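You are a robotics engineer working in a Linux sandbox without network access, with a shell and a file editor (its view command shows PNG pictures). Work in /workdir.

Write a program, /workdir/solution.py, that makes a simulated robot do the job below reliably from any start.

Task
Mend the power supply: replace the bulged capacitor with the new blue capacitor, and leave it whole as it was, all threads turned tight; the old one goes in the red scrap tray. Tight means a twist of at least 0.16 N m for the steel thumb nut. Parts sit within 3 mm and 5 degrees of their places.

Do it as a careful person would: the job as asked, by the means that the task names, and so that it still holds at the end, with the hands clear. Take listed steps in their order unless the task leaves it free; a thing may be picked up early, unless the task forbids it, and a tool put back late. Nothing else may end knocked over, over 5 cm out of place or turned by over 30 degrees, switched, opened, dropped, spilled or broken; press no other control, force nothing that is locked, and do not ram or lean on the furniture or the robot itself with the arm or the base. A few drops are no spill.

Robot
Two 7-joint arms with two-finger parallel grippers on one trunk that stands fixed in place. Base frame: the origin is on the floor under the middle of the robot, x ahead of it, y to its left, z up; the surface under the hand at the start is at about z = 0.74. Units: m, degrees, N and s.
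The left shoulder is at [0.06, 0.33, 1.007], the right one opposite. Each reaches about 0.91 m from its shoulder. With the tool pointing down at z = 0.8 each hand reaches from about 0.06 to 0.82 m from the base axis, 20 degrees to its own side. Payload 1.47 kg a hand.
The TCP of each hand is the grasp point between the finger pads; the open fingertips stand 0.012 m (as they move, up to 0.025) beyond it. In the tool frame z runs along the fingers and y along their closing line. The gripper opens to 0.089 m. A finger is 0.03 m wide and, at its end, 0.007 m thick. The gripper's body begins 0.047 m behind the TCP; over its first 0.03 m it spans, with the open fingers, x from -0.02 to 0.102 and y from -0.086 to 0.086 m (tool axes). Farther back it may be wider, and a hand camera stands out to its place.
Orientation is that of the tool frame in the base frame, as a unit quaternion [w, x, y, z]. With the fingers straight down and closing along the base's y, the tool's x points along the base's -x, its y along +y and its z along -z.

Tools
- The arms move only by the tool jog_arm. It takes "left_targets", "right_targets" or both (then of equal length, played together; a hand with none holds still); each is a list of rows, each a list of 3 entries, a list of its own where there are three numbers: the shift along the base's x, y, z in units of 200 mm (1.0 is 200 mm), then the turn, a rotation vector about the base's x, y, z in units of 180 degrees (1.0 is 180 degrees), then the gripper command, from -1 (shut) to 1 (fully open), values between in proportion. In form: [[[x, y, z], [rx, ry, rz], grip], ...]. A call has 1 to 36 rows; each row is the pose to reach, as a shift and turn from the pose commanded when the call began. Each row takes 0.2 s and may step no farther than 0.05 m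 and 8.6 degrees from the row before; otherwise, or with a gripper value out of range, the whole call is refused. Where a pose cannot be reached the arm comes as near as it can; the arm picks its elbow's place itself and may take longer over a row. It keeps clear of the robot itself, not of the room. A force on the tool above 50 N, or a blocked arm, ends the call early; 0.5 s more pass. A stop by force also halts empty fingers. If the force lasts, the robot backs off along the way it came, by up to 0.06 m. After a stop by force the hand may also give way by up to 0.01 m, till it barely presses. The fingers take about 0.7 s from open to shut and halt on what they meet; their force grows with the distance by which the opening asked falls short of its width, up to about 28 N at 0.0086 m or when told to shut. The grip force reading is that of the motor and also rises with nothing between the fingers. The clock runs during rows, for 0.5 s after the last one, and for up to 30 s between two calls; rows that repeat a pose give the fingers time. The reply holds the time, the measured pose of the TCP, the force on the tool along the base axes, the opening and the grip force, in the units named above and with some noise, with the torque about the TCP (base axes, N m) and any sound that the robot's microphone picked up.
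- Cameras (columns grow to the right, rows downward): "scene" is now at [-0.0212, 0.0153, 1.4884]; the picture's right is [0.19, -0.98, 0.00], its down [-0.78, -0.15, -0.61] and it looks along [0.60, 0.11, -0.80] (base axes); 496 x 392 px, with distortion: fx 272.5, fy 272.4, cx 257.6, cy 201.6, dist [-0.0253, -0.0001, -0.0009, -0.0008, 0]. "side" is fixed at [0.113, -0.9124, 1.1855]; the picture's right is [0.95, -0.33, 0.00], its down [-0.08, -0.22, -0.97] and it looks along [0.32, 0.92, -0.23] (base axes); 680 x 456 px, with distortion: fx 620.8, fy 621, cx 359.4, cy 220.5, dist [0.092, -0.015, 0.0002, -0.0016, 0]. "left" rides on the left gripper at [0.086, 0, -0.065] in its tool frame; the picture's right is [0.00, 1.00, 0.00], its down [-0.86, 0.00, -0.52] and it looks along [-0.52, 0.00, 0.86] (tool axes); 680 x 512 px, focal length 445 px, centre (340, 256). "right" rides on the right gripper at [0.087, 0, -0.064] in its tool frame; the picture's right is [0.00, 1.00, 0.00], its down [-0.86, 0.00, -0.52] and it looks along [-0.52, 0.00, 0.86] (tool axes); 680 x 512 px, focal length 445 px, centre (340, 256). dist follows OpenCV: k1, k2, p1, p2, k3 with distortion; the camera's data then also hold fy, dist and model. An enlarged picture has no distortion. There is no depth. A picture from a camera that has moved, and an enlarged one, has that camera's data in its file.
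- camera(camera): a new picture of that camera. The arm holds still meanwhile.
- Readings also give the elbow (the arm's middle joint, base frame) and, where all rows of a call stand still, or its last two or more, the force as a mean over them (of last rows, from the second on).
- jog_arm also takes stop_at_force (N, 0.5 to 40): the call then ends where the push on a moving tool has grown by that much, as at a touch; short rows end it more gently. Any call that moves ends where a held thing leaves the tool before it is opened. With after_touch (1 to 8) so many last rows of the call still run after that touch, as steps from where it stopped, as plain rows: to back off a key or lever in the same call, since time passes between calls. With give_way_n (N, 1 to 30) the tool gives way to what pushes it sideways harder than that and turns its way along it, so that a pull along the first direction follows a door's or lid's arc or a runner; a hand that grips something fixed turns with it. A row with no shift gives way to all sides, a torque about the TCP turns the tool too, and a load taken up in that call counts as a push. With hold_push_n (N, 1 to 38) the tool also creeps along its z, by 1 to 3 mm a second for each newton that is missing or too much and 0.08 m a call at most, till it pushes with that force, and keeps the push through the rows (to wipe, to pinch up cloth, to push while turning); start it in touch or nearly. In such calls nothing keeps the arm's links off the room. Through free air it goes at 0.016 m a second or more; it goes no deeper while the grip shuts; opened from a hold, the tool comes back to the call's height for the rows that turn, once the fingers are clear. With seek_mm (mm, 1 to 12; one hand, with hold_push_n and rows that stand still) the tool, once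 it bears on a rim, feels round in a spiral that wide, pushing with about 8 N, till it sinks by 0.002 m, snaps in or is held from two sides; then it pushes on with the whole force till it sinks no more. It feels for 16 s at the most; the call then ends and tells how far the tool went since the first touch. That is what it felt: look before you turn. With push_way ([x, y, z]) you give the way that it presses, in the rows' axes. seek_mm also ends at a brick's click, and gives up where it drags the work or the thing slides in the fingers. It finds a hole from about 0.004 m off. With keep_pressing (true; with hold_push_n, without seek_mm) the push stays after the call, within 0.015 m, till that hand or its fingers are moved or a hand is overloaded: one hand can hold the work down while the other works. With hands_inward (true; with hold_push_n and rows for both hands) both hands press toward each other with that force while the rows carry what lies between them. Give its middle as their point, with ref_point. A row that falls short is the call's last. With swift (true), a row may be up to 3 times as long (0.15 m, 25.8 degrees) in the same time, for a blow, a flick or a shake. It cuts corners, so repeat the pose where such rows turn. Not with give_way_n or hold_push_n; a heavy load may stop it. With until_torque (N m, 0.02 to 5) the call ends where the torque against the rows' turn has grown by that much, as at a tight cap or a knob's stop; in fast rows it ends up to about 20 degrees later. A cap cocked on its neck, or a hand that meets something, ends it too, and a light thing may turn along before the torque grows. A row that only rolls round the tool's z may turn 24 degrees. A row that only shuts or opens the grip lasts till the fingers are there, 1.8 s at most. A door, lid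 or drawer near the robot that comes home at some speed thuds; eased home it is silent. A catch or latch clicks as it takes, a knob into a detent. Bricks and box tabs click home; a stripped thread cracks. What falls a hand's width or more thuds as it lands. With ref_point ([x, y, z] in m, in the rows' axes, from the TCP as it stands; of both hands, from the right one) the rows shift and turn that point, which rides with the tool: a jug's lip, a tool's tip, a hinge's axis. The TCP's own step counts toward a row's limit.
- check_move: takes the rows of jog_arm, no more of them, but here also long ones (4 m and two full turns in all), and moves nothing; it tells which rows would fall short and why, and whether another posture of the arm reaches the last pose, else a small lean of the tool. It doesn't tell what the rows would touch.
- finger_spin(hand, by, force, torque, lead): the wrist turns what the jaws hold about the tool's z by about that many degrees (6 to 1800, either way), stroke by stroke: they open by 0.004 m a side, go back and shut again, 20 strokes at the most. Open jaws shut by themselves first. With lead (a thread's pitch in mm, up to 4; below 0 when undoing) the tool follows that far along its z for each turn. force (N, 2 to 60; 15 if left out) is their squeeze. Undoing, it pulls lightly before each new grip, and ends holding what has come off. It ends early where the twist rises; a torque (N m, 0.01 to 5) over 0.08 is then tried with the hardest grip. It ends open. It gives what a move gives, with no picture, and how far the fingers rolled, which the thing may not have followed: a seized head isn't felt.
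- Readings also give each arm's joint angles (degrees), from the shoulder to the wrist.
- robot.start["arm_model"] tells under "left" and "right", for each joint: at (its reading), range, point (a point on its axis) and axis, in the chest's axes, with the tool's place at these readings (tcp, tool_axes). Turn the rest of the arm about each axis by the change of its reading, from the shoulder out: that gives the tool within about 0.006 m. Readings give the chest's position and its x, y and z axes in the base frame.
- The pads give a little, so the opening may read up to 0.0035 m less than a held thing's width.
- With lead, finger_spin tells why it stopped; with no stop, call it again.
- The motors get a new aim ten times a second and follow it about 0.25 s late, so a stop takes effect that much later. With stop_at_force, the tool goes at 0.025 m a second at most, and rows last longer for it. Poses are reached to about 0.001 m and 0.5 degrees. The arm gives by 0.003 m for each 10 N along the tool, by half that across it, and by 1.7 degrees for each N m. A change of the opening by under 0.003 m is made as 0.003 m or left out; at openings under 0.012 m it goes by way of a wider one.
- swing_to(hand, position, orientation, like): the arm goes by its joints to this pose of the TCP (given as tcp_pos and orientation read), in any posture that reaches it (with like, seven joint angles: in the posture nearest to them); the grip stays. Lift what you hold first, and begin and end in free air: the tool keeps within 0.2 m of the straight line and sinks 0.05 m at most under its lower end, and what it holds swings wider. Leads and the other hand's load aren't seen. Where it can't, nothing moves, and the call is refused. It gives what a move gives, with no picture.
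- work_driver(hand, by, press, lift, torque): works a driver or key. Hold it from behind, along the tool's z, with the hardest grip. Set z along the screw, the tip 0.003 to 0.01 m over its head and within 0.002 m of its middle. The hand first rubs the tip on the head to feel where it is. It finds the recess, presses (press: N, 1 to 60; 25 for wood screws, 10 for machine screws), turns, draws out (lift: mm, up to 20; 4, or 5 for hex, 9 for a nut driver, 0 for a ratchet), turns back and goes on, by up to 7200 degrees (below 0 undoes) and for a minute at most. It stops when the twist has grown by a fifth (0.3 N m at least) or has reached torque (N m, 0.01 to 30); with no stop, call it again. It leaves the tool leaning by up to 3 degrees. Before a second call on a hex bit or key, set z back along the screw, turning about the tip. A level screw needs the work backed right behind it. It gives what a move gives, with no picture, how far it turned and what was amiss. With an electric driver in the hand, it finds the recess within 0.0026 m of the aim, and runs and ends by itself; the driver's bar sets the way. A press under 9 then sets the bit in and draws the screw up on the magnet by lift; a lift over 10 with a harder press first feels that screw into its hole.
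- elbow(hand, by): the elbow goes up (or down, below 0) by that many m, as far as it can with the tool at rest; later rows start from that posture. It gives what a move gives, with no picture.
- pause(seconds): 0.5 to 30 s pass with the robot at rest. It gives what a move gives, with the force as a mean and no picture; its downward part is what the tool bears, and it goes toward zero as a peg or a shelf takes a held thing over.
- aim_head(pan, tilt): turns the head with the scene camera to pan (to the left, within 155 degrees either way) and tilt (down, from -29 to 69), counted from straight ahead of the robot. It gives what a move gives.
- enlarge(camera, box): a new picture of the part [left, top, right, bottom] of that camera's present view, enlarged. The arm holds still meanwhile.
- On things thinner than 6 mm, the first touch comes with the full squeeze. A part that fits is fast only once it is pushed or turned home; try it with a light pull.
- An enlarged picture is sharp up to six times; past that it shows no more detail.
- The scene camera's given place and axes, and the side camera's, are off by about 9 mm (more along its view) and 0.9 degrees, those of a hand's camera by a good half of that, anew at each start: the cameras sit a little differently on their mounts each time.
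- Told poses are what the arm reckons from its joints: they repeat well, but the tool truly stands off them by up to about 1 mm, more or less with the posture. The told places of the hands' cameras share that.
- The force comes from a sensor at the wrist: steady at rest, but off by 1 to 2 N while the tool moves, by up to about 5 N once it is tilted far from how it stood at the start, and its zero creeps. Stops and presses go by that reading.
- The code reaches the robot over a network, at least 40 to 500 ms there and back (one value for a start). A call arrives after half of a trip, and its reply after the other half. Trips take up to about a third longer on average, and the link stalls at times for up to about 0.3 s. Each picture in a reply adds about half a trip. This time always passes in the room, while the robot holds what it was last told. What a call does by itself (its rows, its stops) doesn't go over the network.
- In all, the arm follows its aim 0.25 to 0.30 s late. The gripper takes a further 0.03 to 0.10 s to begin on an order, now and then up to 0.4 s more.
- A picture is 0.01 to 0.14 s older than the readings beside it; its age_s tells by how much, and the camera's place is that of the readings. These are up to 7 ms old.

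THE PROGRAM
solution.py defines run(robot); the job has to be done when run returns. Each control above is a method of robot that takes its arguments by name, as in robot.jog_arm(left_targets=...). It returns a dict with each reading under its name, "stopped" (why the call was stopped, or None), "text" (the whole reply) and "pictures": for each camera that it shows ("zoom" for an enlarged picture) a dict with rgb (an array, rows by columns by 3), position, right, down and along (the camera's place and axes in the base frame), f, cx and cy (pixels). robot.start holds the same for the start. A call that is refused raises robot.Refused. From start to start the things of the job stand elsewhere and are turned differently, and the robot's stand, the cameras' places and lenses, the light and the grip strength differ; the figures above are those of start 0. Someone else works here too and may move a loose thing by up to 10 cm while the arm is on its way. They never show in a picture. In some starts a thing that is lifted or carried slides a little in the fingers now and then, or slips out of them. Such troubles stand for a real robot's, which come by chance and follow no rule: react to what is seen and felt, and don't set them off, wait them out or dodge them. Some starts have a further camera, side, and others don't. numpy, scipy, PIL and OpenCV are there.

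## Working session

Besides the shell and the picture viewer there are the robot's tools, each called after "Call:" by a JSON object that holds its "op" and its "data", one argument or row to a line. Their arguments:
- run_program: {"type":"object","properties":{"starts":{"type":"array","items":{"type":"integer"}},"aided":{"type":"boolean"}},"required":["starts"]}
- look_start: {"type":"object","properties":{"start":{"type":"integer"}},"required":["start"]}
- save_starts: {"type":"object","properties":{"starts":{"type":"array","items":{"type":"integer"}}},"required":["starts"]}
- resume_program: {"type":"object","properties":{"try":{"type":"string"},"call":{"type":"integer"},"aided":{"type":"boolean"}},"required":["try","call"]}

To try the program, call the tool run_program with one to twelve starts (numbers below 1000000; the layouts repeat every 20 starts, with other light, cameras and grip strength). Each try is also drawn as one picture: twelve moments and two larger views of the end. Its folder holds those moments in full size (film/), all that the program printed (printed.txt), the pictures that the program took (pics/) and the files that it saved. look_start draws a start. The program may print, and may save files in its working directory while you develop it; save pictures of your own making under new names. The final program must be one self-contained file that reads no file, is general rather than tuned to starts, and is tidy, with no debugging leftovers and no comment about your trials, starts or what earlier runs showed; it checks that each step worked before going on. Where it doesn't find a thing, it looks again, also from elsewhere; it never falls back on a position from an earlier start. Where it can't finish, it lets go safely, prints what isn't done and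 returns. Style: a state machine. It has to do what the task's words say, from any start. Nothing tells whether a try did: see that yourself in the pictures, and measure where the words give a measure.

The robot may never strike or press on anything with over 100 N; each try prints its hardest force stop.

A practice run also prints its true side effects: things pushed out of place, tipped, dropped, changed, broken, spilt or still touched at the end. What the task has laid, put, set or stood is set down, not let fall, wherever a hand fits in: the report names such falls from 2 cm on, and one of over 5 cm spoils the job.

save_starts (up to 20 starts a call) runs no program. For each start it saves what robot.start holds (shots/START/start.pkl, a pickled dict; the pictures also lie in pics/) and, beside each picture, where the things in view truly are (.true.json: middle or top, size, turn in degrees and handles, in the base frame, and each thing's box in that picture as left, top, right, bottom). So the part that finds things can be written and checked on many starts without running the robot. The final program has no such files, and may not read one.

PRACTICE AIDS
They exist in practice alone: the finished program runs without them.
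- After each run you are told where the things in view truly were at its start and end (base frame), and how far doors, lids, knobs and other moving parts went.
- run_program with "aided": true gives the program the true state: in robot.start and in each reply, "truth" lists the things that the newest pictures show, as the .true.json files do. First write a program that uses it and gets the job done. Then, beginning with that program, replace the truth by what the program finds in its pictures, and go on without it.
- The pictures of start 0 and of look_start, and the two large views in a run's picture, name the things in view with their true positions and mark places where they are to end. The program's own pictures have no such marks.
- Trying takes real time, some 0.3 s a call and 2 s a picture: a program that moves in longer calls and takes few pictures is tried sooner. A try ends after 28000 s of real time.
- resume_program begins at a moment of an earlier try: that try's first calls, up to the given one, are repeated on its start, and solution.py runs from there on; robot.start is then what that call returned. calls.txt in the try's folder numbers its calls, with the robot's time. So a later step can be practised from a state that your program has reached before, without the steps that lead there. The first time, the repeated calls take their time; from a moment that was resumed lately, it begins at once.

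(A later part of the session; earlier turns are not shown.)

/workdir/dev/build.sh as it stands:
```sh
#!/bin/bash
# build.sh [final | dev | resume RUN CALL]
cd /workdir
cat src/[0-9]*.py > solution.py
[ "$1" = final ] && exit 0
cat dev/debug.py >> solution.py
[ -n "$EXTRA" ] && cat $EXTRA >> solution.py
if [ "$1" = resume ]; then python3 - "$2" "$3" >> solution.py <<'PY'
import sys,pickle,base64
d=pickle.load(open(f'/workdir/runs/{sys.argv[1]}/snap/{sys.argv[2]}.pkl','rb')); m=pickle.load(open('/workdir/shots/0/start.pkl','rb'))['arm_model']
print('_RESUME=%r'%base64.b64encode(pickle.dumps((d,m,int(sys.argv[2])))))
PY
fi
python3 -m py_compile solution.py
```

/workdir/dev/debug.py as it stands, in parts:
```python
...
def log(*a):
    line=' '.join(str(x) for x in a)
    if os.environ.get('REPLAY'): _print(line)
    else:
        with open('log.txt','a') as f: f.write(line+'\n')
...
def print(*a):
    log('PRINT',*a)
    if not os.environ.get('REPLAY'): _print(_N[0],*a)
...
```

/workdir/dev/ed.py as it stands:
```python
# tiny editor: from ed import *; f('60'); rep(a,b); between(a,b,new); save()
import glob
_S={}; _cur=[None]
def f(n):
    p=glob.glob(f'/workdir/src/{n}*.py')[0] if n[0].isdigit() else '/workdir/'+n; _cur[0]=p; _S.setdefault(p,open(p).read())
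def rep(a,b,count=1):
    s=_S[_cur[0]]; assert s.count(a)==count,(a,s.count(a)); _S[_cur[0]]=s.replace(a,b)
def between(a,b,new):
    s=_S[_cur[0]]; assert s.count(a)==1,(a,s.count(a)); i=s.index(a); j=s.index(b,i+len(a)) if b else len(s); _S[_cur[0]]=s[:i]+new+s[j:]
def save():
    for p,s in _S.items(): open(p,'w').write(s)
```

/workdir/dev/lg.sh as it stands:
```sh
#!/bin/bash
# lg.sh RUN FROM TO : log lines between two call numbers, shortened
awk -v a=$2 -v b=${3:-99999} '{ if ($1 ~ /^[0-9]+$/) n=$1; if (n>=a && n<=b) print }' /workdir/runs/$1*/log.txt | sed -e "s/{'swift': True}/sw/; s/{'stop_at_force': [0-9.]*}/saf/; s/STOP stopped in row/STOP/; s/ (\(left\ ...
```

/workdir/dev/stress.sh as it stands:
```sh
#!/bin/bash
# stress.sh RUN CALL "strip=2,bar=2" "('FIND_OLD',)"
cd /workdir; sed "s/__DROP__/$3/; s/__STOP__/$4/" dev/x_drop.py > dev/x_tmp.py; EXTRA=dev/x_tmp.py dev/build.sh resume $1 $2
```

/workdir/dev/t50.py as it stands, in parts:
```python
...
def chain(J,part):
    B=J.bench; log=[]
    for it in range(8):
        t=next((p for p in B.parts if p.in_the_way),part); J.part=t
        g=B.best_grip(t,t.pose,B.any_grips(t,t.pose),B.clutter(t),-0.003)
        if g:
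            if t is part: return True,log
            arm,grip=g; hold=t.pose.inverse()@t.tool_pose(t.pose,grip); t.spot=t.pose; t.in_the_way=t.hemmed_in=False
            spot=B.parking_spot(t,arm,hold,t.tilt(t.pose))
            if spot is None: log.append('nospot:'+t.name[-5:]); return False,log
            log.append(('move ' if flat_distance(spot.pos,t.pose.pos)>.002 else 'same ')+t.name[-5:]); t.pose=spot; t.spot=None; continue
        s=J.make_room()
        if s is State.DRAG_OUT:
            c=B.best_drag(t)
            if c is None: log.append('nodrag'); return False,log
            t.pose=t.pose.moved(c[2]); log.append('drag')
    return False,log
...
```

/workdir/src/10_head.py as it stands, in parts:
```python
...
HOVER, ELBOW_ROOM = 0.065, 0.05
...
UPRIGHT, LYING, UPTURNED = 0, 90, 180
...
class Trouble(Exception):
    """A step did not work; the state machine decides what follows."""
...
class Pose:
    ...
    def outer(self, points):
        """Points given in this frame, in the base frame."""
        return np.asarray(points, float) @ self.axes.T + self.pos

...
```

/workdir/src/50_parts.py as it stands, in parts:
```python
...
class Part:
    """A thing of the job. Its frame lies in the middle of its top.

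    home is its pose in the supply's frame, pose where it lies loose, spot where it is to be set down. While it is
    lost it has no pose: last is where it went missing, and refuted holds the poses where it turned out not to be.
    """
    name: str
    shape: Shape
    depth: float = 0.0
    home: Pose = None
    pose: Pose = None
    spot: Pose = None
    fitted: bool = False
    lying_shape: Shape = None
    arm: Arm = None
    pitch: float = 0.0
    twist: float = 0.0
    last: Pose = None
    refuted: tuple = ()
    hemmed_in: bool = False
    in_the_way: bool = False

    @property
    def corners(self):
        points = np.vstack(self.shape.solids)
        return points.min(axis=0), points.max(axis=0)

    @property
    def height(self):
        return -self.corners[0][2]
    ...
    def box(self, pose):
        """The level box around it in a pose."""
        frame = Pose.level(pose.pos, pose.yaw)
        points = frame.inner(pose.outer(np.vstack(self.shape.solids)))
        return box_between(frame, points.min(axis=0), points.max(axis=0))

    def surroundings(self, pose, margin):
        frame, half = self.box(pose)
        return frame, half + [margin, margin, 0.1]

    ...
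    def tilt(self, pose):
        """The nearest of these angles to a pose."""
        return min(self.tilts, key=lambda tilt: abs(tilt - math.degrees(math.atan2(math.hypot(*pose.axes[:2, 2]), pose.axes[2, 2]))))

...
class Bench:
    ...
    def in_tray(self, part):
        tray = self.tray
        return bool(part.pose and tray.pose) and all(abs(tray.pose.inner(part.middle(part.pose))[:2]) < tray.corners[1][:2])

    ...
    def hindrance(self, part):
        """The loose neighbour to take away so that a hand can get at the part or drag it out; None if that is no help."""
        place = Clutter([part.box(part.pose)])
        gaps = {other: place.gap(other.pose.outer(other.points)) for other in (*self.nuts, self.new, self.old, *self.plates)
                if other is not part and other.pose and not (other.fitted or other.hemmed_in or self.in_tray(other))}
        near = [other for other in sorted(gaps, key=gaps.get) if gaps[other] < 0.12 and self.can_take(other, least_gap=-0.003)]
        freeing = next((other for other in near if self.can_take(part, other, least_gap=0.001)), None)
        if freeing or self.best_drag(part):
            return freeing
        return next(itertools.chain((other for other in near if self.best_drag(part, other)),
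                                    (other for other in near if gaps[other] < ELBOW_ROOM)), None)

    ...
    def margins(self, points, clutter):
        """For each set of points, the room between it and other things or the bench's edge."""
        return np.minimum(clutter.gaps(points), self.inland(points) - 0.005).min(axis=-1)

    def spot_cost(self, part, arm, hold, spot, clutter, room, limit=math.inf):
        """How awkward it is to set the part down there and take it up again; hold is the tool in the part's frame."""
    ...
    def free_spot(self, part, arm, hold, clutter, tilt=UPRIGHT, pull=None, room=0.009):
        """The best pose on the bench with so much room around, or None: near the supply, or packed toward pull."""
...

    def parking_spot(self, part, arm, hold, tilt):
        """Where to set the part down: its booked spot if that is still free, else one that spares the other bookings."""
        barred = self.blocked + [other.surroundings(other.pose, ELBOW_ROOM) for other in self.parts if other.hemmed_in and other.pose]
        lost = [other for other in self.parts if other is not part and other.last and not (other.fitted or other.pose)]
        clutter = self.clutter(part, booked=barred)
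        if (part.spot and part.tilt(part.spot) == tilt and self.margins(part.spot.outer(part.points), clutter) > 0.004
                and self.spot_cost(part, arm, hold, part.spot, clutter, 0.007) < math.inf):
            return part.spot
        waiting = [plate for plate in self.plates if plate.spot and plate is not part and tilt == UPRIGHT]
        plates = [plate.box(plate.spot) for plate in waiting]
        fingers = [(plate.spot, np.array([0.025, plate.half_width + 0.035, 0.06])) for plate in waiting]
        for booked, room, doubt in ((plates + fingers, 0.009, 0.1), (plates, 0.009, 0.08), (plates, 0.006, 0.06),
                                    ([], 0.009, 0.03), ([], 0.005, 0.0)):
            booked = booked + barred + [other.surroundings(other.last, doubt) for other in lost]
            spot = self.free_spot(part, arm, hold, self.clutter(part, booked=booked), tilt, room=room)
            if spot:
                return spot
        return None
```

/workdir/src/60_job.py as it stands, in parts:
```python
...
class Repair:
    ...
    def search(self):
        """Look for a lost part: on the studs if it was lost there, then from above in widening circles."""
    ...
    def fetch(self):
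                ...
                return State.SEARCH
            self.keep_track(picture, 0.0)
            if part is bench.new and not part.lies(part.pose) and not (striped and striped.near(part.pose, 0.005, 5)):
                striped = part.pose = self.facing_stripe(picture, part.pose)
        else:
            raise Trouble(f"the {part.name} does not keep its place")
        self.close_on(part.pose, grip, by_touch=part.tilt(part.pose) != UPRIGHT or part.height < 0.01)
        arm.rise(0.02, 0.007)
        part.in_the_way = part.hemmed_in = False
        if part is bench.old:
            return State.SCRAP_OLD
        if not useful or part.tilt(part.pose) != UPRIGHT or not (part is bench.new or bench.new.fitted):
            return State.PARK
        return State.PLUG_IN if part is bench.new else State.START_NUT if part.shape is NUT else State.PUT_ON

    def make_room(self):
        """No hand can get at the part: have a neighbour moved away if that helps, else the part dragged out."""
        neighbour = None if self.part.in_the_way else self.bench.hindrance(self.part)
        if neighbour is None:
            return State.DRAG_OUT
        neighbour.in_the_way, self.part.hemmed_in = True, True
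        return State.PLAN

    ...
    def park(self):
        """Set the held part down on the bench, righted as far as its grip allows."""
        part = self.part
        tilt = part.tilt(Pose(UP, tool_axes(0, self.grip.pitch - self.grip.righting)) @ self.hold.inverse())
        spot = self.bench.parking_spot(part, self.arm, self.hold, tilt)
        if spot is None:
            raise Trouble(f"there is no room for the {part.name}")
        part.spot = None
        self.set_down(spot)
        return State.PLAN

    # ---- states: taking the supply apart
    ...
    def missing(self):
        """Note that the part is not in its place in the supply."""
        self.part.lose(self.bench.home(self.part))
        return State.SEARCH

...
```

View /workdir/dev/v.png

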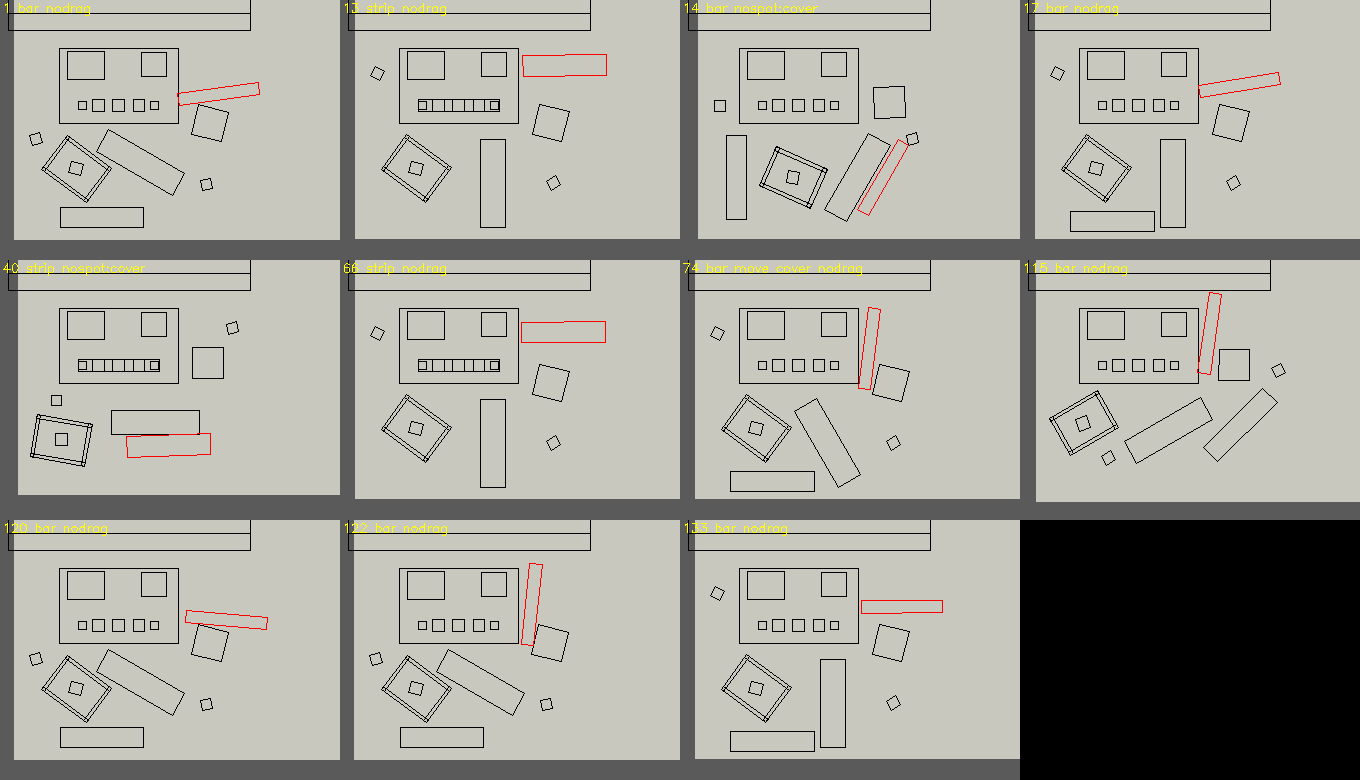

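```bash
cd /workdir && PYTHONPATH=dev python3 - <<'EOF'
from ed import *
f('50')
rep('''    hemmed_in: bool = False
    in_the_way: bool = False
''','''    hemmed_in_by: tuple = ()
    in_the_way: bool = False
''')
rep('''    lost it has no pose: last is where it went missing, and refuted holds the poses where it turned out not to be.
''','''    lost it has no pose: last is where it went missing, and refuted holds the poses where it turned out not to be.
    hemmed_in_by holds the neighbours that had to give way to it since it was last taken.
''')
rep('''                if other is not part and other.pose and not (other.fitted or other.hemmed_in or self.in_tray(other))}''',
'''                if other not in (part, *part.hemmed_in_by) and other.pose
                and not (other.fitted or other.hemmed_in_by or self.in_tray(other))}''')
between('    def parking_spot(self',None,'''    def parking_spot(self, part, arm, hold, tilt):
        """Where to set the part down: its booked spot if that is still free, else one that spares the other bookings."""
        def spared(margin):
            """The places that were found blocked, and the room around parts that are hemmed in or went missing."""
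            others = [other for other in self.parts if other is not part and not other.fitted]
            return (self.blocked + [other.surroundings(other.last, 2 * margin) for other in others if other.last and not other.pose]
                    + [other.surroundings(other.pose, margin) for other in others if other.hemmed_in_by and other.pose])

        clutter = self.clutter(part, booked=spared(ELBOW_ROOM))
        if (part.spot and part.tilt(part.spot) == tilt and self.margins(part.spot.outer(part.points), clutter) > 0.004
                and self.spot_cost(part, arm, hold, part.spot, clutter, 0.007) < math.inf):
            return part.spot
        waiting = [plate for plate in self.plates if plate.spot and plate is not part and tilt == UPRIGHT]
        plates = [plate.box(plate.spot) for plate in waiting]
        fingers = [(plate.spot, np.array([0.025, plate.half_width + 0.035, 0.06])) for plate in waiting]
        for booked, room, share in ((plates + fingers, 0.009, 1), (plates, 0.009, 0.8), (plates, 0.006, 0.6),
                                    ([], 0.009, 0.4), ([], 0.005, 0.2), ([], 0.005, 0)):
            spot = self.free_spot(part, arm, hold, self.clutter(part, booked=booked + spared(share * ELBOW_ROOM)), tilt, room=room)
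            if spot:
                return spot
        return None
''')
f('60')
rep("part.in_the_way = part.hemmed_in = False","part.in_the_way, part.hemmed_in_by = False, ()")
rep("        neighbour.in_the_way, self.part.hemmed_in = True, True\n","        neighbour.in_the_way = True\n        self.part.hemmed_in_by += (neighbour,)\n")
f('dev/t50.py')
rep("t.in_the_way=t.hemmed_in=False","t.in_the_way=False; t.hemmed_in_by=()")
save()
EOF
grep -n hemmed src/*.py; cd dev; python3 t50.py 2 150 bar,bar,strip | grep -v "True \['drag'\]" | tail -50
```

```text
src/50_parts.py:23:    hemmed_in_by holds the neighbours that had to give way to it since it was last taken.
src/50_parts.py:38:    hemmed_in_by: tuple = ()
src/50_parts.py:316:                if other not in (part, *part.hemmed_in_by) and other.pose
src/50_parts.py:317:                and not (other.fitted or other.hemmed_in_by or self.in_tray(other))}
src/50_parts.py:326:        """How to slide a hemmed-in part to where a hand can get at it: (arm, tool pose on its top, shift), or None."""
src/50_parts.py:421:            """The places that were found blocked, and the room around parts that are hemmed in or went missing."""
src/50_parts.py:424:                    + [other.surroundings(other.pose, margin) for other in others if other.hemmed_in_by and other.pose])
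src/60_job.py:475:        part.in_the_way, part.hemmed_in_by = False, ()
src/60_job.py:488:        self.part.hemmed_in_by += (neighbour,)
1 043_start22 209 bar False ['nodrag'] 1.2
13 034_start2 237 strip False ['nodrag'] 1.8
14 034_start15 176 bar False ['nospot:cover'] 7.3
17 034_start2 221 bar False ['nodrag'] 1.9
40 043_start27 189 strip True ['move cover'] 5.5
42 034_start19 189 bar True ['move cover'] 2.4
66 034_start2 237 strip False ['nodrag'] 1.9
74 034_start2 221 bar False ['move cover', 'nodrag'] 3.5
94 034_start2 237 strip True ['move cover'] 2.3
115 043_start24 186 bar False ['nodrag'] 1.1
120 043_start22 209 bar False ['nodrag'] 1.4
122 043_start22 209 bar False ['nodrag'] 0.5
133 034_start2 221 bar False ['nodrag'] 2.1
[(('bar', False, 1), 7), (('bar', False, 2), 1), (('bar', True, 0), 85), (('bar', True, 1), 9), (('strip', False, 1), 2), (('strip', True, 0), 44), (('strip', True, 1), 2)]
```

```bash
cd /workdir && PYTHONPATH=dev python3 - <<'EOF'
from ed import *
f('50')
rep('''        clutter = self.clutter(part, booked=spared(ELBOW_ROOM))
        if (part.spot and part.tilt(part.spot) == tilt and self.margins(part.spot.outer(part.points), clutter) > 0.004
                and self.spot_cost(part, arm, hold, part.spot, clutter, 0.007) < math.inf):
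            return part.spot
''','''        clutter = self.clutter(part, booked=spared(ELBOW_ROOM))
        own = part.spot if part.spot and part.tilt(part.spot) == tilt else None
        if (own and self.margins(own.outer(part.points), clutter) > 0.004
                and self.spot_cost(part, arm, hold, own, clutter, 0.007) < math.inf):
            return own
''')
rep('''            if spot:
                return spot
        return None
''','''            if spot:
                return spot
        return own
''')
f('60')
rep('''        if spot is None:
            raise Trouble(f"there is no room for the {part.name}")
        part.spot = None
''','''        part.spot = None
        if spot is None:
            raise Trouble(f"there is no room for the {part.name}")
''')
save()
EOF
dev/stress.sh 043_start25 226 "" "('START_NUT',)"
```

```text
(no output)
```

Call:
{"op": "resume_program", "data": {
  "try": "043_start25",
  "call": 226,
  "aided": true
}}

```text
start 25: the program ran to its end; ended at 748 s after 85 calls; force stops 0; side effects: none; picture: runs/044_start25/film.png
truly, at the start (base frame, m): green capacitor cover middle [0.595, 0.065, 0.821], turned -90.0 degrees; blue capacitor middle [0.483, 0.077, 0.753], turned 73.0 degrees; steel thumb nut middle [0.595, 0.147, 0.858], turned -90.0 degrees; steel thumb nut middle [0.595, -0.017, 0.858], turned -90.0 degrees; red scrap tray top [0.414, 0.197, 0.744], turned -96.0 degrees; red scrap tray middle [0.414, 0.197, 0.754], turned -96.0 degrees; small plywood block middle [0.6, -0.14, 0.749], turned -90.0 degrees; power supply chassis middle [0.64, 0.065, 0.8], turned -90.0 degrees
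truly, at the end (base frame, m): red insulating strip middle [0.595, 0.065, 0.846], turned -90.0 degrees; green capacitor cover middle [0.595, 0.064, 0.821], turned -90.0 degrees; blue capacitor middle [0.595, 0.065, 0.81], turned -90.0 degrees; steel thumb nut middle [0.521, -0.108, 0.747], turned -21.0 degrees; steel thumb nut middle [0.596, -0.224, 0.747], turned 51.0 degrees; bulged capacitor middle [0.415, 0.197, 0.771], turned -80.0 degrees; red scrap tray top [0.414, 0.197, 0.744], turned -96.0 degrees; power supply chassis middle [0.64, 0.065, 0.8], turned -90.0 degrees; small plywood block middle [0.6, -0.14, 0.749], turned -90.0 degrees; power supply leaflet middle [0.871, 0.064, 0.873], turned -88.0 degrees; red scrap tray middle [0.414, 0.197, 0.754], turned -96.0 degrees
```

```bash
cd /workdir; W=190 dev/lg.sh 044 226 285 | grep -v "fit \(NUT\|OLD\|TRAY\|BLOCK\|STRIP\)" | cut -c1-190 | head -75
```

```text
 227 t=560.4 l n=7 d=[-181.3 -21.2 -145.1] r=77.5 sw p=[0.4211 0.0683 0.8646] y=-180.0 l=[ 0. -0.] F=[-0.2, 0.3, 0.0] Tz=0.01 w=0.0697 g=0.0 J7=37 
 228 camera 'left'
 fit COVER pic228 r=0.02 [0.4214 0.0675 0.8 ] d=[-0.1 -0.7 0. ] yaw=0.25 sup=0.93 seen=0.50 tint=0.99 OK 0.2s
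 229 t=565.7 l n=11 d=[ 0.1 -0.7 -64.9] r=0.2 saf p=[0.4218 0.0677 0.7999] y=-179.9 l=[ 0. -0.] F=[-0.1, 0.6, -0.1] Tz=0.01 w=0.0697 g=0.1 J7=39 
 230 t=567.5 l n=1 d=[0. 0. 0.] r=0.0 p=[0.4218 0.0677 0.8001] y=-179.5 l=[ 0. -0.1] F=[-0.5, 0.5, 0.0] Tz=0.01 w=0.0559 g=27.6 J7=40 
 231 t=568.8 l n=3 d=[ 0. 0. 20.] r=0.0 p=[0.4218 0.0678 0.8198] y=-179.5 l=[ 0. -0.] F=[-0.3, 0.4, -1.8] Tz=-0.01 w=0.0559 g=27.6 J7=39 
== park cover (call 231, t=569)
 232 t=579.2 l n=25 d=[173.5 186.6 5.3] r=0.1 {'swift': False} p=[0.5958 0.255 0.8255] y=-179.7 l=[ 0. -0.3] F=[-0.2, 0.2, -1.7] Tz=0.01 w=0.0559 g=27.4 J7=9 
 233 t=583.4 l n=21 d=[ -0.1 -0.2 -33.1] r=0.1 saf p=[0.5956 0.2545 0.8001] y=-179.7 l=[ 0. -0.2] F=[-0.2, 0.4, -0.7] Tz=0.01 w=0.0559 g=27.6 J7=9 STOP 17
 234 t=584.4 l n=1 d=[0. 0. 0.] r=0.0 p=[0.5956 0.2544 0.8001] y=-179.7 l=[ 0. -0.2] F=[-0.1, 0.3, 0.1] Tz=-0.01 w=0.0616 g=0.0 J7=9 
 235 t=585.5 l n=1 d=[0. 0. 0.] r=0.0 p=[0.5955 0.2545 0.8001] y=-179.7 l=[ 0. -0.2] F=[-0.1, 0.3, 0.1] Tz=0.0 w=0.0705 g=0.0 J7=9 
 236 t=587.1 l n=5 d=[-0.1 -0. 65. ] r=0.0 p=[0.595 0.2545 0.8653] y=-179.7 l=[ 0. -0.2] F=[-0.2, 0.3, -0.4] Tz=-0.01 w=0.0705 g=0.0 J7=9 
== fetch clamp bar (call 236, t=587)
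== make_room clamp bar (call 236, t=587)
== drag_out clamp bar (call 236, t=587)
 237 t=591.5 l n=8 d=[ -61.9 -263.5 74.8] r=94.5 sw p=[ 0.5334 -0.0082 0.9403] y=85.9 l=[ 0.1 -0.1] F=[-0.2, 0.7, -0.1] Tz=0.0 w=0.0884 g=0.1 J7=-52 
 238 camera 'left'
 fit BAR pic238 r=0.02 [0.5347 0.0087 0.746 ] d=[0.2 0.2 0. ] yaw=87.45 sup=0.80 seen=0.61 tint=1.00 OK 0.2s
 239 t=594.9 l n=9 d=[ -6.6 17.8 -104.8] r=88.4 sw p=[0.5271 0.0087 0.8355] y=-2.5 l=[-0. -0.2] F=[-0.3, 0.1, 0.2] Tz=-0.01 w=0.0 g=21.0 J7=-134 
 240 t=600.7 l n=25 d=[ -0.1 0.1 -75. ] r=0.1 saf p=[0.5269 0.0093 0.7703] y=-2.5 l=[-0. -0.2] F=[0.0, 0.5, 0.2] Tz=0.0 w=0.0 g=20.6 J7=-131 STOP 19
 241 t=603.3 l n=10 d=[-20. 0.9 0. ] r=0.0 {'hold_push_n': 4} p=[0.5084 0.0092 0.7703] y=-2.6 l=[-0.1 -0.3] F=[0.2, 0.5, 4.0] Tz=-0.01 w=0.0 g=21.6 J7=-130 
 242 t=605.6 l n=4 d=[ 0. 0. 30.] r=0.0 p=[0.507 0.0099 0.7969] y=-2.5 l=[-0.1 -0.2] F=[-0.1, 0.2, -0.2] Tz=0.0 w=0.0 g=21.0 J7=-131 
== search clamp bar (call 242, t=606)
 243 t=607.6 l n=7 d=[-27.8 -6.4 213.1] r=12.4 sw p=[0.4782 0.0029 1.0105] y=9.9 l=[-0. 0.3] F=[-0.7, 0.3, -0.7] Tz=0.01 w=0.0889 g=0.0 J7=-126 
 244 camera 'left'
 245 t=611.1 l n=13 d=[-148.6 436.9 66.8] r=192.3 sw p=[0.3299 0.4398 1.0774] y=-157.5 l=[-0.3 -0.2] F=[-0.3, 0.1, -0.5] Tz=-0.01 w=0.0889 g=0.1 J7=-11 
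 246 t=614.7 r n=14 d=[212.4 470.7 -66.6] r=58.8 sw p=[0.5432 0.0311 1.0099] y=-143.2 l=[0.1 0.1] F=[-0.4, -0.2, -0.2] Tz=-0.01 w=0.0889 g=0.0 J7=15 
 247 camera 'right'
 fit COVER pic244 r=0.01 [0.5947 0.2561 0.8 ] d=[0.1 1.9 0. ] yaw=-0.18 sup=0.80 seen=0.20 tint=0.83 no 0.2s
== fetch clamp bar (call 247, t=615)
 248 t=624.0 r n=7 d=[ -33.4 -91.3 -175.9] r=52.1 sw p=[ 0.5099 -0.0605 0.8339] y=-94.8 l=[20. -1.6] F=[-0.7, -0.4, 0.0] Tz=-0.03 w=0.0424 g=0.1 J7=-42 
 249 elbow {'hand': 'right', 'by': 0.2}
 250 camera 'right'
 fit BAR pic250 r=0.02 [0.5146 0.0076 0.746 ] d=[-1.2 -1.4 0. ] yaw=85.34 sup=0.79 seen=0.50 tint=1.00 OK 0.2s
 251 t=631.3 r n=12 d=[ -1. -1.3 -70.5] r=0.1 saf p=[ 0.5091 -0.0612 0.7669] y=-94.8 l=[19.9 -1.9] F=[-0.7, -0.4, 0.4] Tz=-0.03 w=0.0424 g=0.3 J7=-80 STOP 12
 252 t=632.9 r n=1 d=[0. 0. 1.5] r=0.0 p=[ 0.5079 -0.0613 0.7679] y=-94.8 l=[19.9 -1.9] F=[-0.4, -0.3, -0.1] Tz=-0.03 w=0.0424 g=0.0 J7=-80 
 253 t=633.9 r n=1 d=[0. 0. 0.] r=0.0 p=[ 0.508 -0.0614 0.768 ] y=-94.8 l=[19.9 -1.9] F=[-0.5, -0.2, 0.0] Tz=-0.02 w=0.0281 g=27.8 J7=-80 
 254 t=635.1 r n=3 d=[ 0. 0. 20.] r=0.0 p=[ 0.5078 -0.062 0.7883] y=-94.8 l=[19.8 -1.8] F=[-0.6, 0.1, -1.2] Tz=-0.04 w=0.0281 g=27.9 J7=-79 
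== park clamp bar (call 254, t=635)
 255 t=639.1 r n=13 d=[-44.3 48.9 4.8] r=10.4 {'swift': False} p=[ 0.4636 -0.0124 0.7925] y=-104.8 l=[19.3 -5. ] F=[-0.5, -0.1, -1.2] Tz=-0.01 w=0.0281 g=28.0 J7=-58 
 256 t=643.2 r n=21 d=[ 0.1 -0.1 -32.9] r=0.1 saf p=[ 0.4637 -0.0134 0.7682] y=-105.3 l=[19.3 -5.7] F=[-0.4, 0.1, -0.1] Tz=-0.02 w=0.0281 g=28.3 J7=-58 STOP 16
 257 t=644.3 r n=1 d=[0. 0. 0.] r=0.0 p=[ 0.4637 -0.0134 0.7682] y=-105.3 l=[19.3 -5.7] F=[-0.3, -0.1, 0.0] Tz=-0.01 w=0.0333 g=0.0 J7=-58 
 258 t=645.3 r n=1 d=[0. 0. 0.] r=0.0 p=[ 0.4637 -0.0134 0.7682] y=-105.3 l=[19.3 -5.7] F=[-0.2, -0.1, -0.1] Tz=-0.01 w=0.0421 g=0.1 J7=-58 
 259 t=647.0 r n=5 d=[ -3.1 -10.5 63.1] r=0.0 p=[ 0.4615 -0.0237 0.8315] y=-105.2 l=[19.2 -5.8] F=[0.0, -0.1, -0.1] Tz=0.0 w=0.0421 g=0.1 J7=-58 
== fetch clamp bar (call 259, t=647)
 260 t=650.2 r n=13 d=[-131.3 -416.2 245.7] r=98.5 sw p=[ 0.3293 -0.4394 1.0764] y=157.6 l=[ 0.3 -0.3] F=[-0.3, 0.0, -0.3] Tz=-0.01 w=0.0421 g=0.2 J7=-4 
 261 t=653.3 l n=12 d=[ 155.3 -374.1 -246.8] r=52.7 sw p=[0.4857 0.0665 0.8295] y=-105.1 l=[ 0.2 -0. ] F=[-0.2, 0.6, -0.2] Tz=0.0 w=0.0416 g=0.1 J7=78 
 262 elbow {'hand': 'left', 'by': 0.2}
 263 camera 'left'
 fit BAR pic263 r=0.02 [0.4848 0.0555 0.746 ] d=[2.8 1.2 0. ] yaw=74.13 sup=0.75 seen=0.61 tint=1.00 OK 0.1s
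 264 t=659.9 l n=12 d=[ 2.8 1. -70.3] r=0.8 saf p=[0.4882 0.0671 0.7638] y=-106.0 l=[ 0.2 -0. ] F=[-0.4, 0.1, 0.2] Tz=0.0 w=0.0416 g=0.1 J7=89 STOP 11
 265 t=660.7 l n=1 d=[0. 0. 1.6] r=0.0 p=[0.4884 0.067 0.7647] y=-106.0 l=[ 0.2 -0. ] F=[-0.3, 0.2, -0.1] Tz=0.0 w=0.0416 g=0.1 J7=89 
 266 t=661.9 l n=1 d=[0. 0. 0.] r=0.0 p=[0.4883 0.0669 0.7658] y=-106.0 l=[ 0.2 -0. ] F=[-1.2, 0.4, 3.1] Tz=0.07 w=0.0281 g=27.7 J7=89 
 267 t=663.2 l n=3 d=[ 0. 0. 20.] r=0.0 p=[0.4886 0.0666 0.7858] y=-106.0 l=[ 0.1 -0.1] F=[-0.5, 0.2, -1.2] Tz=-0.01 w=0.0281 g=28.1 J7=91 
== put_on clamp bar (call 267, t=663)
 268 t=669.7 l n=29 d=[106.6 -12.6 112.5] r=164.2 {'swift': False} p=[0.5952 0.0549 0.8983] y=90.1 l=[-0.2 -0. ] F=[-0.3, 0.3, -0.9] Tz=0.0 w=0.0281 g=28.0 J7=-74 
 269 pause {'seconds': 0.5}
 270 camera 'left'
 fit HOLE pic270 r=0.01 [ 0.5953 -0.0104 0.8674] d=[ 0.6 5.2 -10.7] yaw=0.00 sup=1.00 seen=1.00 tint=1.00 OK 0.0s
 271 t=672.6 l n=4 d=[-0.6 -3.6 -9.1] r=0.1 saf p=[0.5943 0.0505 0.8886] y=89.7 l=[-0.2 0. ] F=[-0.4, 0.3, -1.1] Tz=0.01 w=0.0281 g=28.0 J7=-74 
 272 t=678.4 l n=26 d=[ 0. 0.1 -29. ] r=0.1 saf p=[0.5945 0.0508 0.8639] y=90.2 l=[-0.1 0.1] F=[-0.8, 0.9, 0.0] Tz=0.0 w=0.0281 g=27.5 J7=-75 STOP 26
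 273 t=679.4 l n=1 d=[0. 0. 0.] r=0.0 p=[0.5945 0.0509 0.8639] y=90.2 l=[-0.1 0.1] F=[-0.4, 0.3, -0.5] Tz=0.01 w=0.0333 g=0.1 J7=-75 
 274 t=680.5 l n=1 d=[0. 0. 0.] r=0.0 p=[0.5945 0.0509 0.8639] y=90.2 l=[-0.1 0.1] F=[-0.4, 0.2, -0.5] Tz=0.01 w=0.0424 g=0.1 J7=-75 
 275 t=682.1 l n=5 d=[ 0. 0. 65.] r=0.0 p=[0.5942 0.0513 0.9286] y=90.2 l=[-0.2 -0. ] F=[-0.6, 0.3, -0.6] Tz=0.0 w=0.0424 g=0.0 J7=-74 
 276 t=683.0 l n=1 d=[ 0.7 3.1 -0.3] r=0.2 sw p=[0.5951 0.0544 0.9291] y=89.7 l=[-0.1 -0.1] F=[-0.6, 0.2, -0.4] Tz=0.0 w=0.0424 g=0.0 J7=-75 
 277 t=684.6 l n=4 d=[ 0. 0. 101.3] r=0.0 p=[0.595 0.0542 1.0301] y=89.7 l=[-0.1 -0.1] F=[-0.5, 0.5, -0.4] Tz=0.0 w=0.0424 g=0.0 J7=-73 
 278 swing_to {'hand': 'left', 'position': [0.5950778720285498, 0.054299973546862466, 1.03], 'like': [27.25552591375793, 0, 0, 110, 0, 70, -62.89397164475969], 'orientation': [3.828434566947
 279 t=689.8 l n=3 d=[ -0.7 0.1 -102. ] r=0.2 sw p=[0.5946 0.0541 0.9286] y=89.9 l=[ 0.1 -0.2] F=[-0.3, 0.5, 0.2] Tz=0.01 w=0.0424 g=0.0 J7=-62 
 280 camera 'left'
 fit BAR pic280 r=0.01 [0.5946 0.0649 0.8441] d=[-0.4 -1.4 0.1] yaw=-89.80 sup=0.80 seen=0.61 tint=1.00 OK 0.2s
== fetch insulating strip (call 280, t=690)
 281 t=692.6 l n=9 d=[-164.9 -170.4 -100. ] r=44.8 sw p=[ 0.4295 -0.1167 0.8277] y=134.6 l=[ 0.1 -0. ] F=[-0.6, 0.0, 0.0] Tz=0.0 w=0.0611 g=0.0 J7=5 
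 282 camera 'left'
 283 t=697.4 l n=12 d=[ 0.6 -1. -71.6] r=0.1 saf p=[ 0.4304 -0.1173 0.7607] y=134.6 l=[ 0.1 -0. ] F=[-0.2, 0.4, 0.0] Tz=0.0 w=0.0611 g=0.3 J7=6 STOP 11
 284 t=698.3 l n=1 d=[0. 0. 2.9] r=0.0 p=[ 0.4302 -0.1172 0.7637] y=134.7 l=[ 0.1 -0. ] F=[-0.5, 0.5, -0.5] Tz=0.0 w=0.0611 g=0.0 J7=6 
```

```bash
cd /workdir && for r in runs/0{21,22,23,24,25,26,27,28,29,30,31,32,33,34,36,43}_*; do if [ -f $r/log.txt ]; then o=$(python3 - $r <<'EOF'
import sys
L=open(sys.argv[1]+'/log.txt').read().split('\n'); first=[l for l in L if l.startswith('  ') and l.split() and l.split()[0].isdigit()]
if first and int(first[0].split()[0])==1:
    out=[]; cur=''
    for l in L:
        if l.startswith('=='): cur=l[3:].split(' (')[0]
        if l.startswith('PRINT') and ('load left' in l): out.append(cur)
    print(sys.argv[1][5:], len(first), out)
EOF
); [ -n "$o" ] && echo $o; fi; done
```

```text
021_start0 290 ['start_nut left thumb nut']
021_start2 393 []
021_start3 320 []
021_start4 321 []
021_start5 372 ['park insulating strip', 'fetch insulating strip']
021_start6 167 ['scrap_old bulged capacitor']
021_start7 312 []
021_start9 35 []
022_start0 308 []
022_start2 405 ['park insulating strip', 'park clamp bar']
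032_start10 441 ['park new capacitor', 'fetch insulating strip', 'put_on cover']
032_start11 330 []
032_start12 501 ['park insulating strip']
032_start13 340 []
032_start6 157 ['park right thumb nut']
032_start8 315 []
032_start9 342 ['start_nut right thumb nut']
033_start6 207 []
033_start9 372 ['put_on clamp bar']
034_start14 350 []
034_start15 314 []
034_start16 387 ['park left thumb nut']
034_start17 352 ['put_on insulating strip']
034_start18 406 ['lift_off cover', 'put_on insulating strip', 'fetch insulating strip']
034_start19 440 ['fetch cover']
034_start2 387 []
034_start6 326 ['fetch insulating strip']
043_start22 376 []
043_start24 324 []
043_start25 250 ['lift_off cover', 'put_on clamp bar']
043_start26 326 []
043_start27 332 []
043_start28 327 []
```

```bash
cd /workdir && for r in runs/0{21,22,32,33,34,43}_*; do [ -f $r/log.txt ] && python3 - $r <<'EOF'
import sys,re
L=open(sys.argv[1]+'/log.txt').read().split('\n'); first=[l for l in L if l.startswith('  ') and l.split() and l.split()[0].isdigit()]
if first and int(first[0].split()[0])==1:
    cur=''; calls=[]
    for l in L:
        if l.startswith('=='): cur=l[3:].split(' (')[0]
        if ' n=' in l and ' p=' in l: calls.append(l)
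        if l.startswith('PRINT') and ('load left' in l):
            g=lambda l:(re.search(r't=([\d.]+)',l).group(1),re.search(r' n=(\d+)',l).group(1),re.search(r' p=\[([^\]]*)\]',l).group(1).split(),(re.search(r'STOP (.{3})',l) or [0,''])[1])
            print(sys.argv[1][5:],cur,*[g(c) for c in calls[-2:]])
EOF
done | tr -d "'"; grep -n "put_on cover" -A12 runs/032_start10/log.txt | cut -c1-170 | head -50
```

```text
021_start0 start_nut left thumb nut (628.3, 1, [0.5414, 0.2451, 0.887], ) (629.2, 35, [0.5461, 0.2439, 0.9223], sto)
021_start5 park insulating strip (312.9, 6, [0.5957, 0.0569, 0.8916], ) (316.0, 14, [0.3931, -0.1698, 0.8731], sto)
021_start5 fetch insulating strip (529.3, 1, [0.3665, -0.1843, 0.7642], ) (530.7, 4, [0.3666, -0.184, 0.794], sto)
021_start6 scrap_old bulged capacitor (360.0, 13, [0.5447, 0.1162, 0.8627], ) (361.6, 12, [0.5345, 0.118, 0.9346], sto)
022_start2 park insulating strip (512.7, 6, [0.6642, 0.035, 0.8916], ) (514.7, 13, [0.5818, -0.0344, 0.9082], sto)
022_start2 park clamp bar (626.9, 7, [0.6646, 0.0341, 0.8935], ) (629.0, 18, [0.6193, 0.1067, 0.9094], sto)
032_start10 park new capacitor (101.0, 4, [0.3945, -0.1099, 0.799], ) (105.2, 19, [0.397, -0.0755, 0.8301], sto)
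032_start10 fetch insulating strip (624.0, 1, [0.3393, 0.2081, 0.7633], ) (625.5, 4, [0.3392, 0.2082, 0.794], sto)
032_start10 put_on cover (687.7, 4, [0.3916, -0.1418, 0.8298], ) (688.6, 11, [0.3916, -0.1414, 0.8371], sto)
032_start12 park insulating strip (729.0, 4, [0.4708, 0.1201, 0.7942], ) (733.6, 4, [0.4513, 0.1208, 0.8093], sto)
032_start6 park right thumb nut (282.9, 8, [0.5451, 0.035, 0.8952], ) (288.6, 29, [0.4695, -0.1404, 0.9029], sto)
032_start9 start_nut right thumb nut (586.0, 4, [0.3663, -0.3404, 0.7967], ) (588.5, 15, [0.4545, -0.2295, 0.8893], sto)
033_start9 put_on clamp bar (549.4, 3, [0.6313, -0.2914, 0.7851], ) (553.9, 35, [0.6059, -0.2192, 0.8397], sto)
034_start16 park left thumb nut (208.8, 8, [0.5435, 0.0964, 0.8944], ) (211.8, 36, [0.4987, 0.0859, 0.8955], sto)
034_start17 put_on insulating strip (521.7, 3, [0.3211, -0.1498, 0.7839], ) (522.2, 22, [0.3212, -0.149, 0.7839], sto)
034_start18 lift_off cover (341.0, 1, [0.4948, 0.0036, 0.8506], ) (343.4, 10, [0.495, 0.0038, 0.9232], sto)
034_start18 put_on insulating strip (529.3, 3, [0.3382, 0.1613, 0.7842], ) (533.6, 21, [0.4674, 0.0291, 0.9047], sto)
034_start18 fetch insulating strip (657.1, 1, [0.4277, 0.1809, 0.7636], ) (658.6, 3, [0.4271, 0.1807, 0.7839], sto)
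034_start19 fetch cover (679.7, 1, [0.3883, -0.0784, 0.8001], ) (681.1, 3, [0.3895, -0.0799, 0.824], )
034_start6 fetch insulating strip (478.2, 1, [0.4194, -0.1328, 0.764], ) (479.6, 3, [0.4191, -0.1323, 0.7835], sto)
043_start25 lift_off cover (351.8, 1, [0.5953, 0.0545, 0.8505], ) (354.7, 10, [0.5953, 0.0543, 0.9283], sto)
043_start25 put_on clamp bar (520.5, 3, [0.361, -0.2187, 0.785], ) (525.0, 25, [0.5432, -0.0053, 0.8951], sto)
471:== put_on cover (call 286, t=688)
472-  287 t=688.6 l n=11 d=[103.2 194.8 102.1] r=0.3  p=[ 0.3916 -0.1414  0.8371] y=90.5 l=[-0.2  0.1] F=[0.1, -0.3, 0.3] Tz=0.01 w=0.0 g=20.1 J7=-25 J4=100 STOP stopped 
473-PRINT put_on: the load left the left hand
474-== recover cover (call 287, t=689)
475-  288 t=689.7 l n=1 d=[0. 0. 0.] r=0.0  p=[ 0.3916 -0.1417  0.8368] y=90.5 l=[-0.1  0.1] F=[-0.1, -0.3, 0.3] Tz=0.0 w=0.0061 g=0.0 J7=-25 J4=100 
476-  289 t=690.8 l n=1 d=[0. 0. 0.] r=0.0  p=[ 0.3916 -0.1417  0.8368] y=90.5 l=[-0.1  0.1] F=[0.1, -0.2, 0.4] Tz=0.01 w=0.0141 g=0.1 J7=-25 J4=100 
477-  290 t=692.5 l n=5 d=[ 0.   0.1 65. ] r=0.0  p=[ 0.3913 -0.1414  0.9019] y=90.5 l=[-0.2  0.1] F=[0.4, -0.1, 0.0] Tz=0.01 w=0.0141 g=0.1 J7=-27 J4=97 
478-== search cover (call 290, t=692)
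479-  291 t=694.0 l n=3 d=[ -5.7 -23.7 108. ] r=9.7 {'swift': True} p=[ 0.3858 -0.1646  1.0099] y=81.1 l=[ 0. -0.] F=[0.2, -0.4, 0.2] Tz=0.0 w=0.0884 g=0.1 J7=-35 J4=79 
480-  292 camera {'camera': 'left'}
481-  293 t=698.1 l n=16 d=[-55.7 604.9  67.1] r=121.3 {'swift': True} p=[0.3297 0.44   1.0776] y=-157.7 l=[-0.3 -0.2] F=[0.1, -0.7, 0.3] Tz=0.02 w=0.0884 g=0.1 J7=6 J4=1
482-  294 t=700.6 r n=9 d=[ 92.4 329.2 -66.9] r=53.4 {'swift': True} p=[ 0.4225 -0.1104  1.0108] y=-149.0 l=[0.1 0.1] F=[0.6, 0.6, 0.0] Tz=-0.01 w=0.0884 g=0.1 J7=-1 J4=1
483-  295 camera {'camera': 'right'}
--
525:== put_on cover (call 305, t=739)
526-  306 t=741.5 l n=11 d=[102.5 194.9 102. ] r=1.9  p=[0.4951 0.0523 0.9319] y=90.0 l=[ 0. -0.] F=[0.2, -0.5, -1.5] Tz=0.01 w=0.0561 g=27.6 J7=-53 J4=110 
527-  307 pause {'seconds': 0.5}
528-  308 camera {'camera': 'left'}
529-     fit HOLE pic308 r=0.01 [ 0.4943 -0.0168  0.9286] d=[-0.9  0.9 -3.2] yaw=0.00 sup=0.95 seen=1.00 tint=1.00 OK 0.1s
530-  309 t=746.7 l n=7 d=[  0.7  -0.6 -62.3] r=1.3 {'stop_at_force': 3.0} p=[0.4954 0.0516 0.8688] y=90.0 l=[ 1.4 -0.1] F=[-0.1, -0.2, -1.4] Tz=0.01 w=0.0561 g=27.7 J7=-
531-  310 t=750.8 l n=17 d=[  0.    0.  -18.9] r=0.0 {'stop_at_force': 3.0} p=[0.4956 0.0517 0.8536] y=90.0 l=[ 1.3 -0.2] F=[0.1, -0.6, 0.4] Tz=0.0 w=0.0561 g=28.0 J7=-48
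532-  311 t=751.9 l n=1 d=[0. 0. 0.] r=0.0  p=[0.4956 0.0518 0.8537] y=90.0 l=[ 1.3 -0.2] F=[0.1, -0.4, 0.5] Tz=0.01 w=0.0615 g=0.1 J7=-48 J4=114 
533-  312 t=753.0 l n=1 d=[0. 0. 0.] r=0.0  p=[0.4956 0.0517 0.8537] y=90.0 l=[ 1.3 -0.2] F=[0.1, -0.4, 0.6] Tz=0.02 w=0.0703 g=0.0 J7=-48 J4=114 
534-  313 t=754.6 l n=5 d=[-0.1 -0.7 65. ] r=0.0  p=[0.4953 0.0511 0.9195] y=90.0 l=[ 1.3 -0.2] F=[0.2, -0.2, 0.7] Tz=0.02 w=0.0703 g=0.0 J7=-51 J4=110 
535-  314 t=755.5 l n=1 d=[-0.7  1.7 -3.5] r=1.3 {'swift': True} p=[0.495  0.0527 0.9154] y=90.3 l=[0.2 0. ] F=[0.4, -0.3, 0.6] Tz=0.02 w=0.0703 g=0.0 J7=-52 J4=111 
536-  315 camera {'camera': 'left'}
537-     fit COVER pic315 r=0.01 [0.4951 0.0662 0.85  ] d=[ 0.4  1.5 -1. ] yaw=-89.87 sup=0.85 seen=0.59 tint=1.00 OK 0.4s
```

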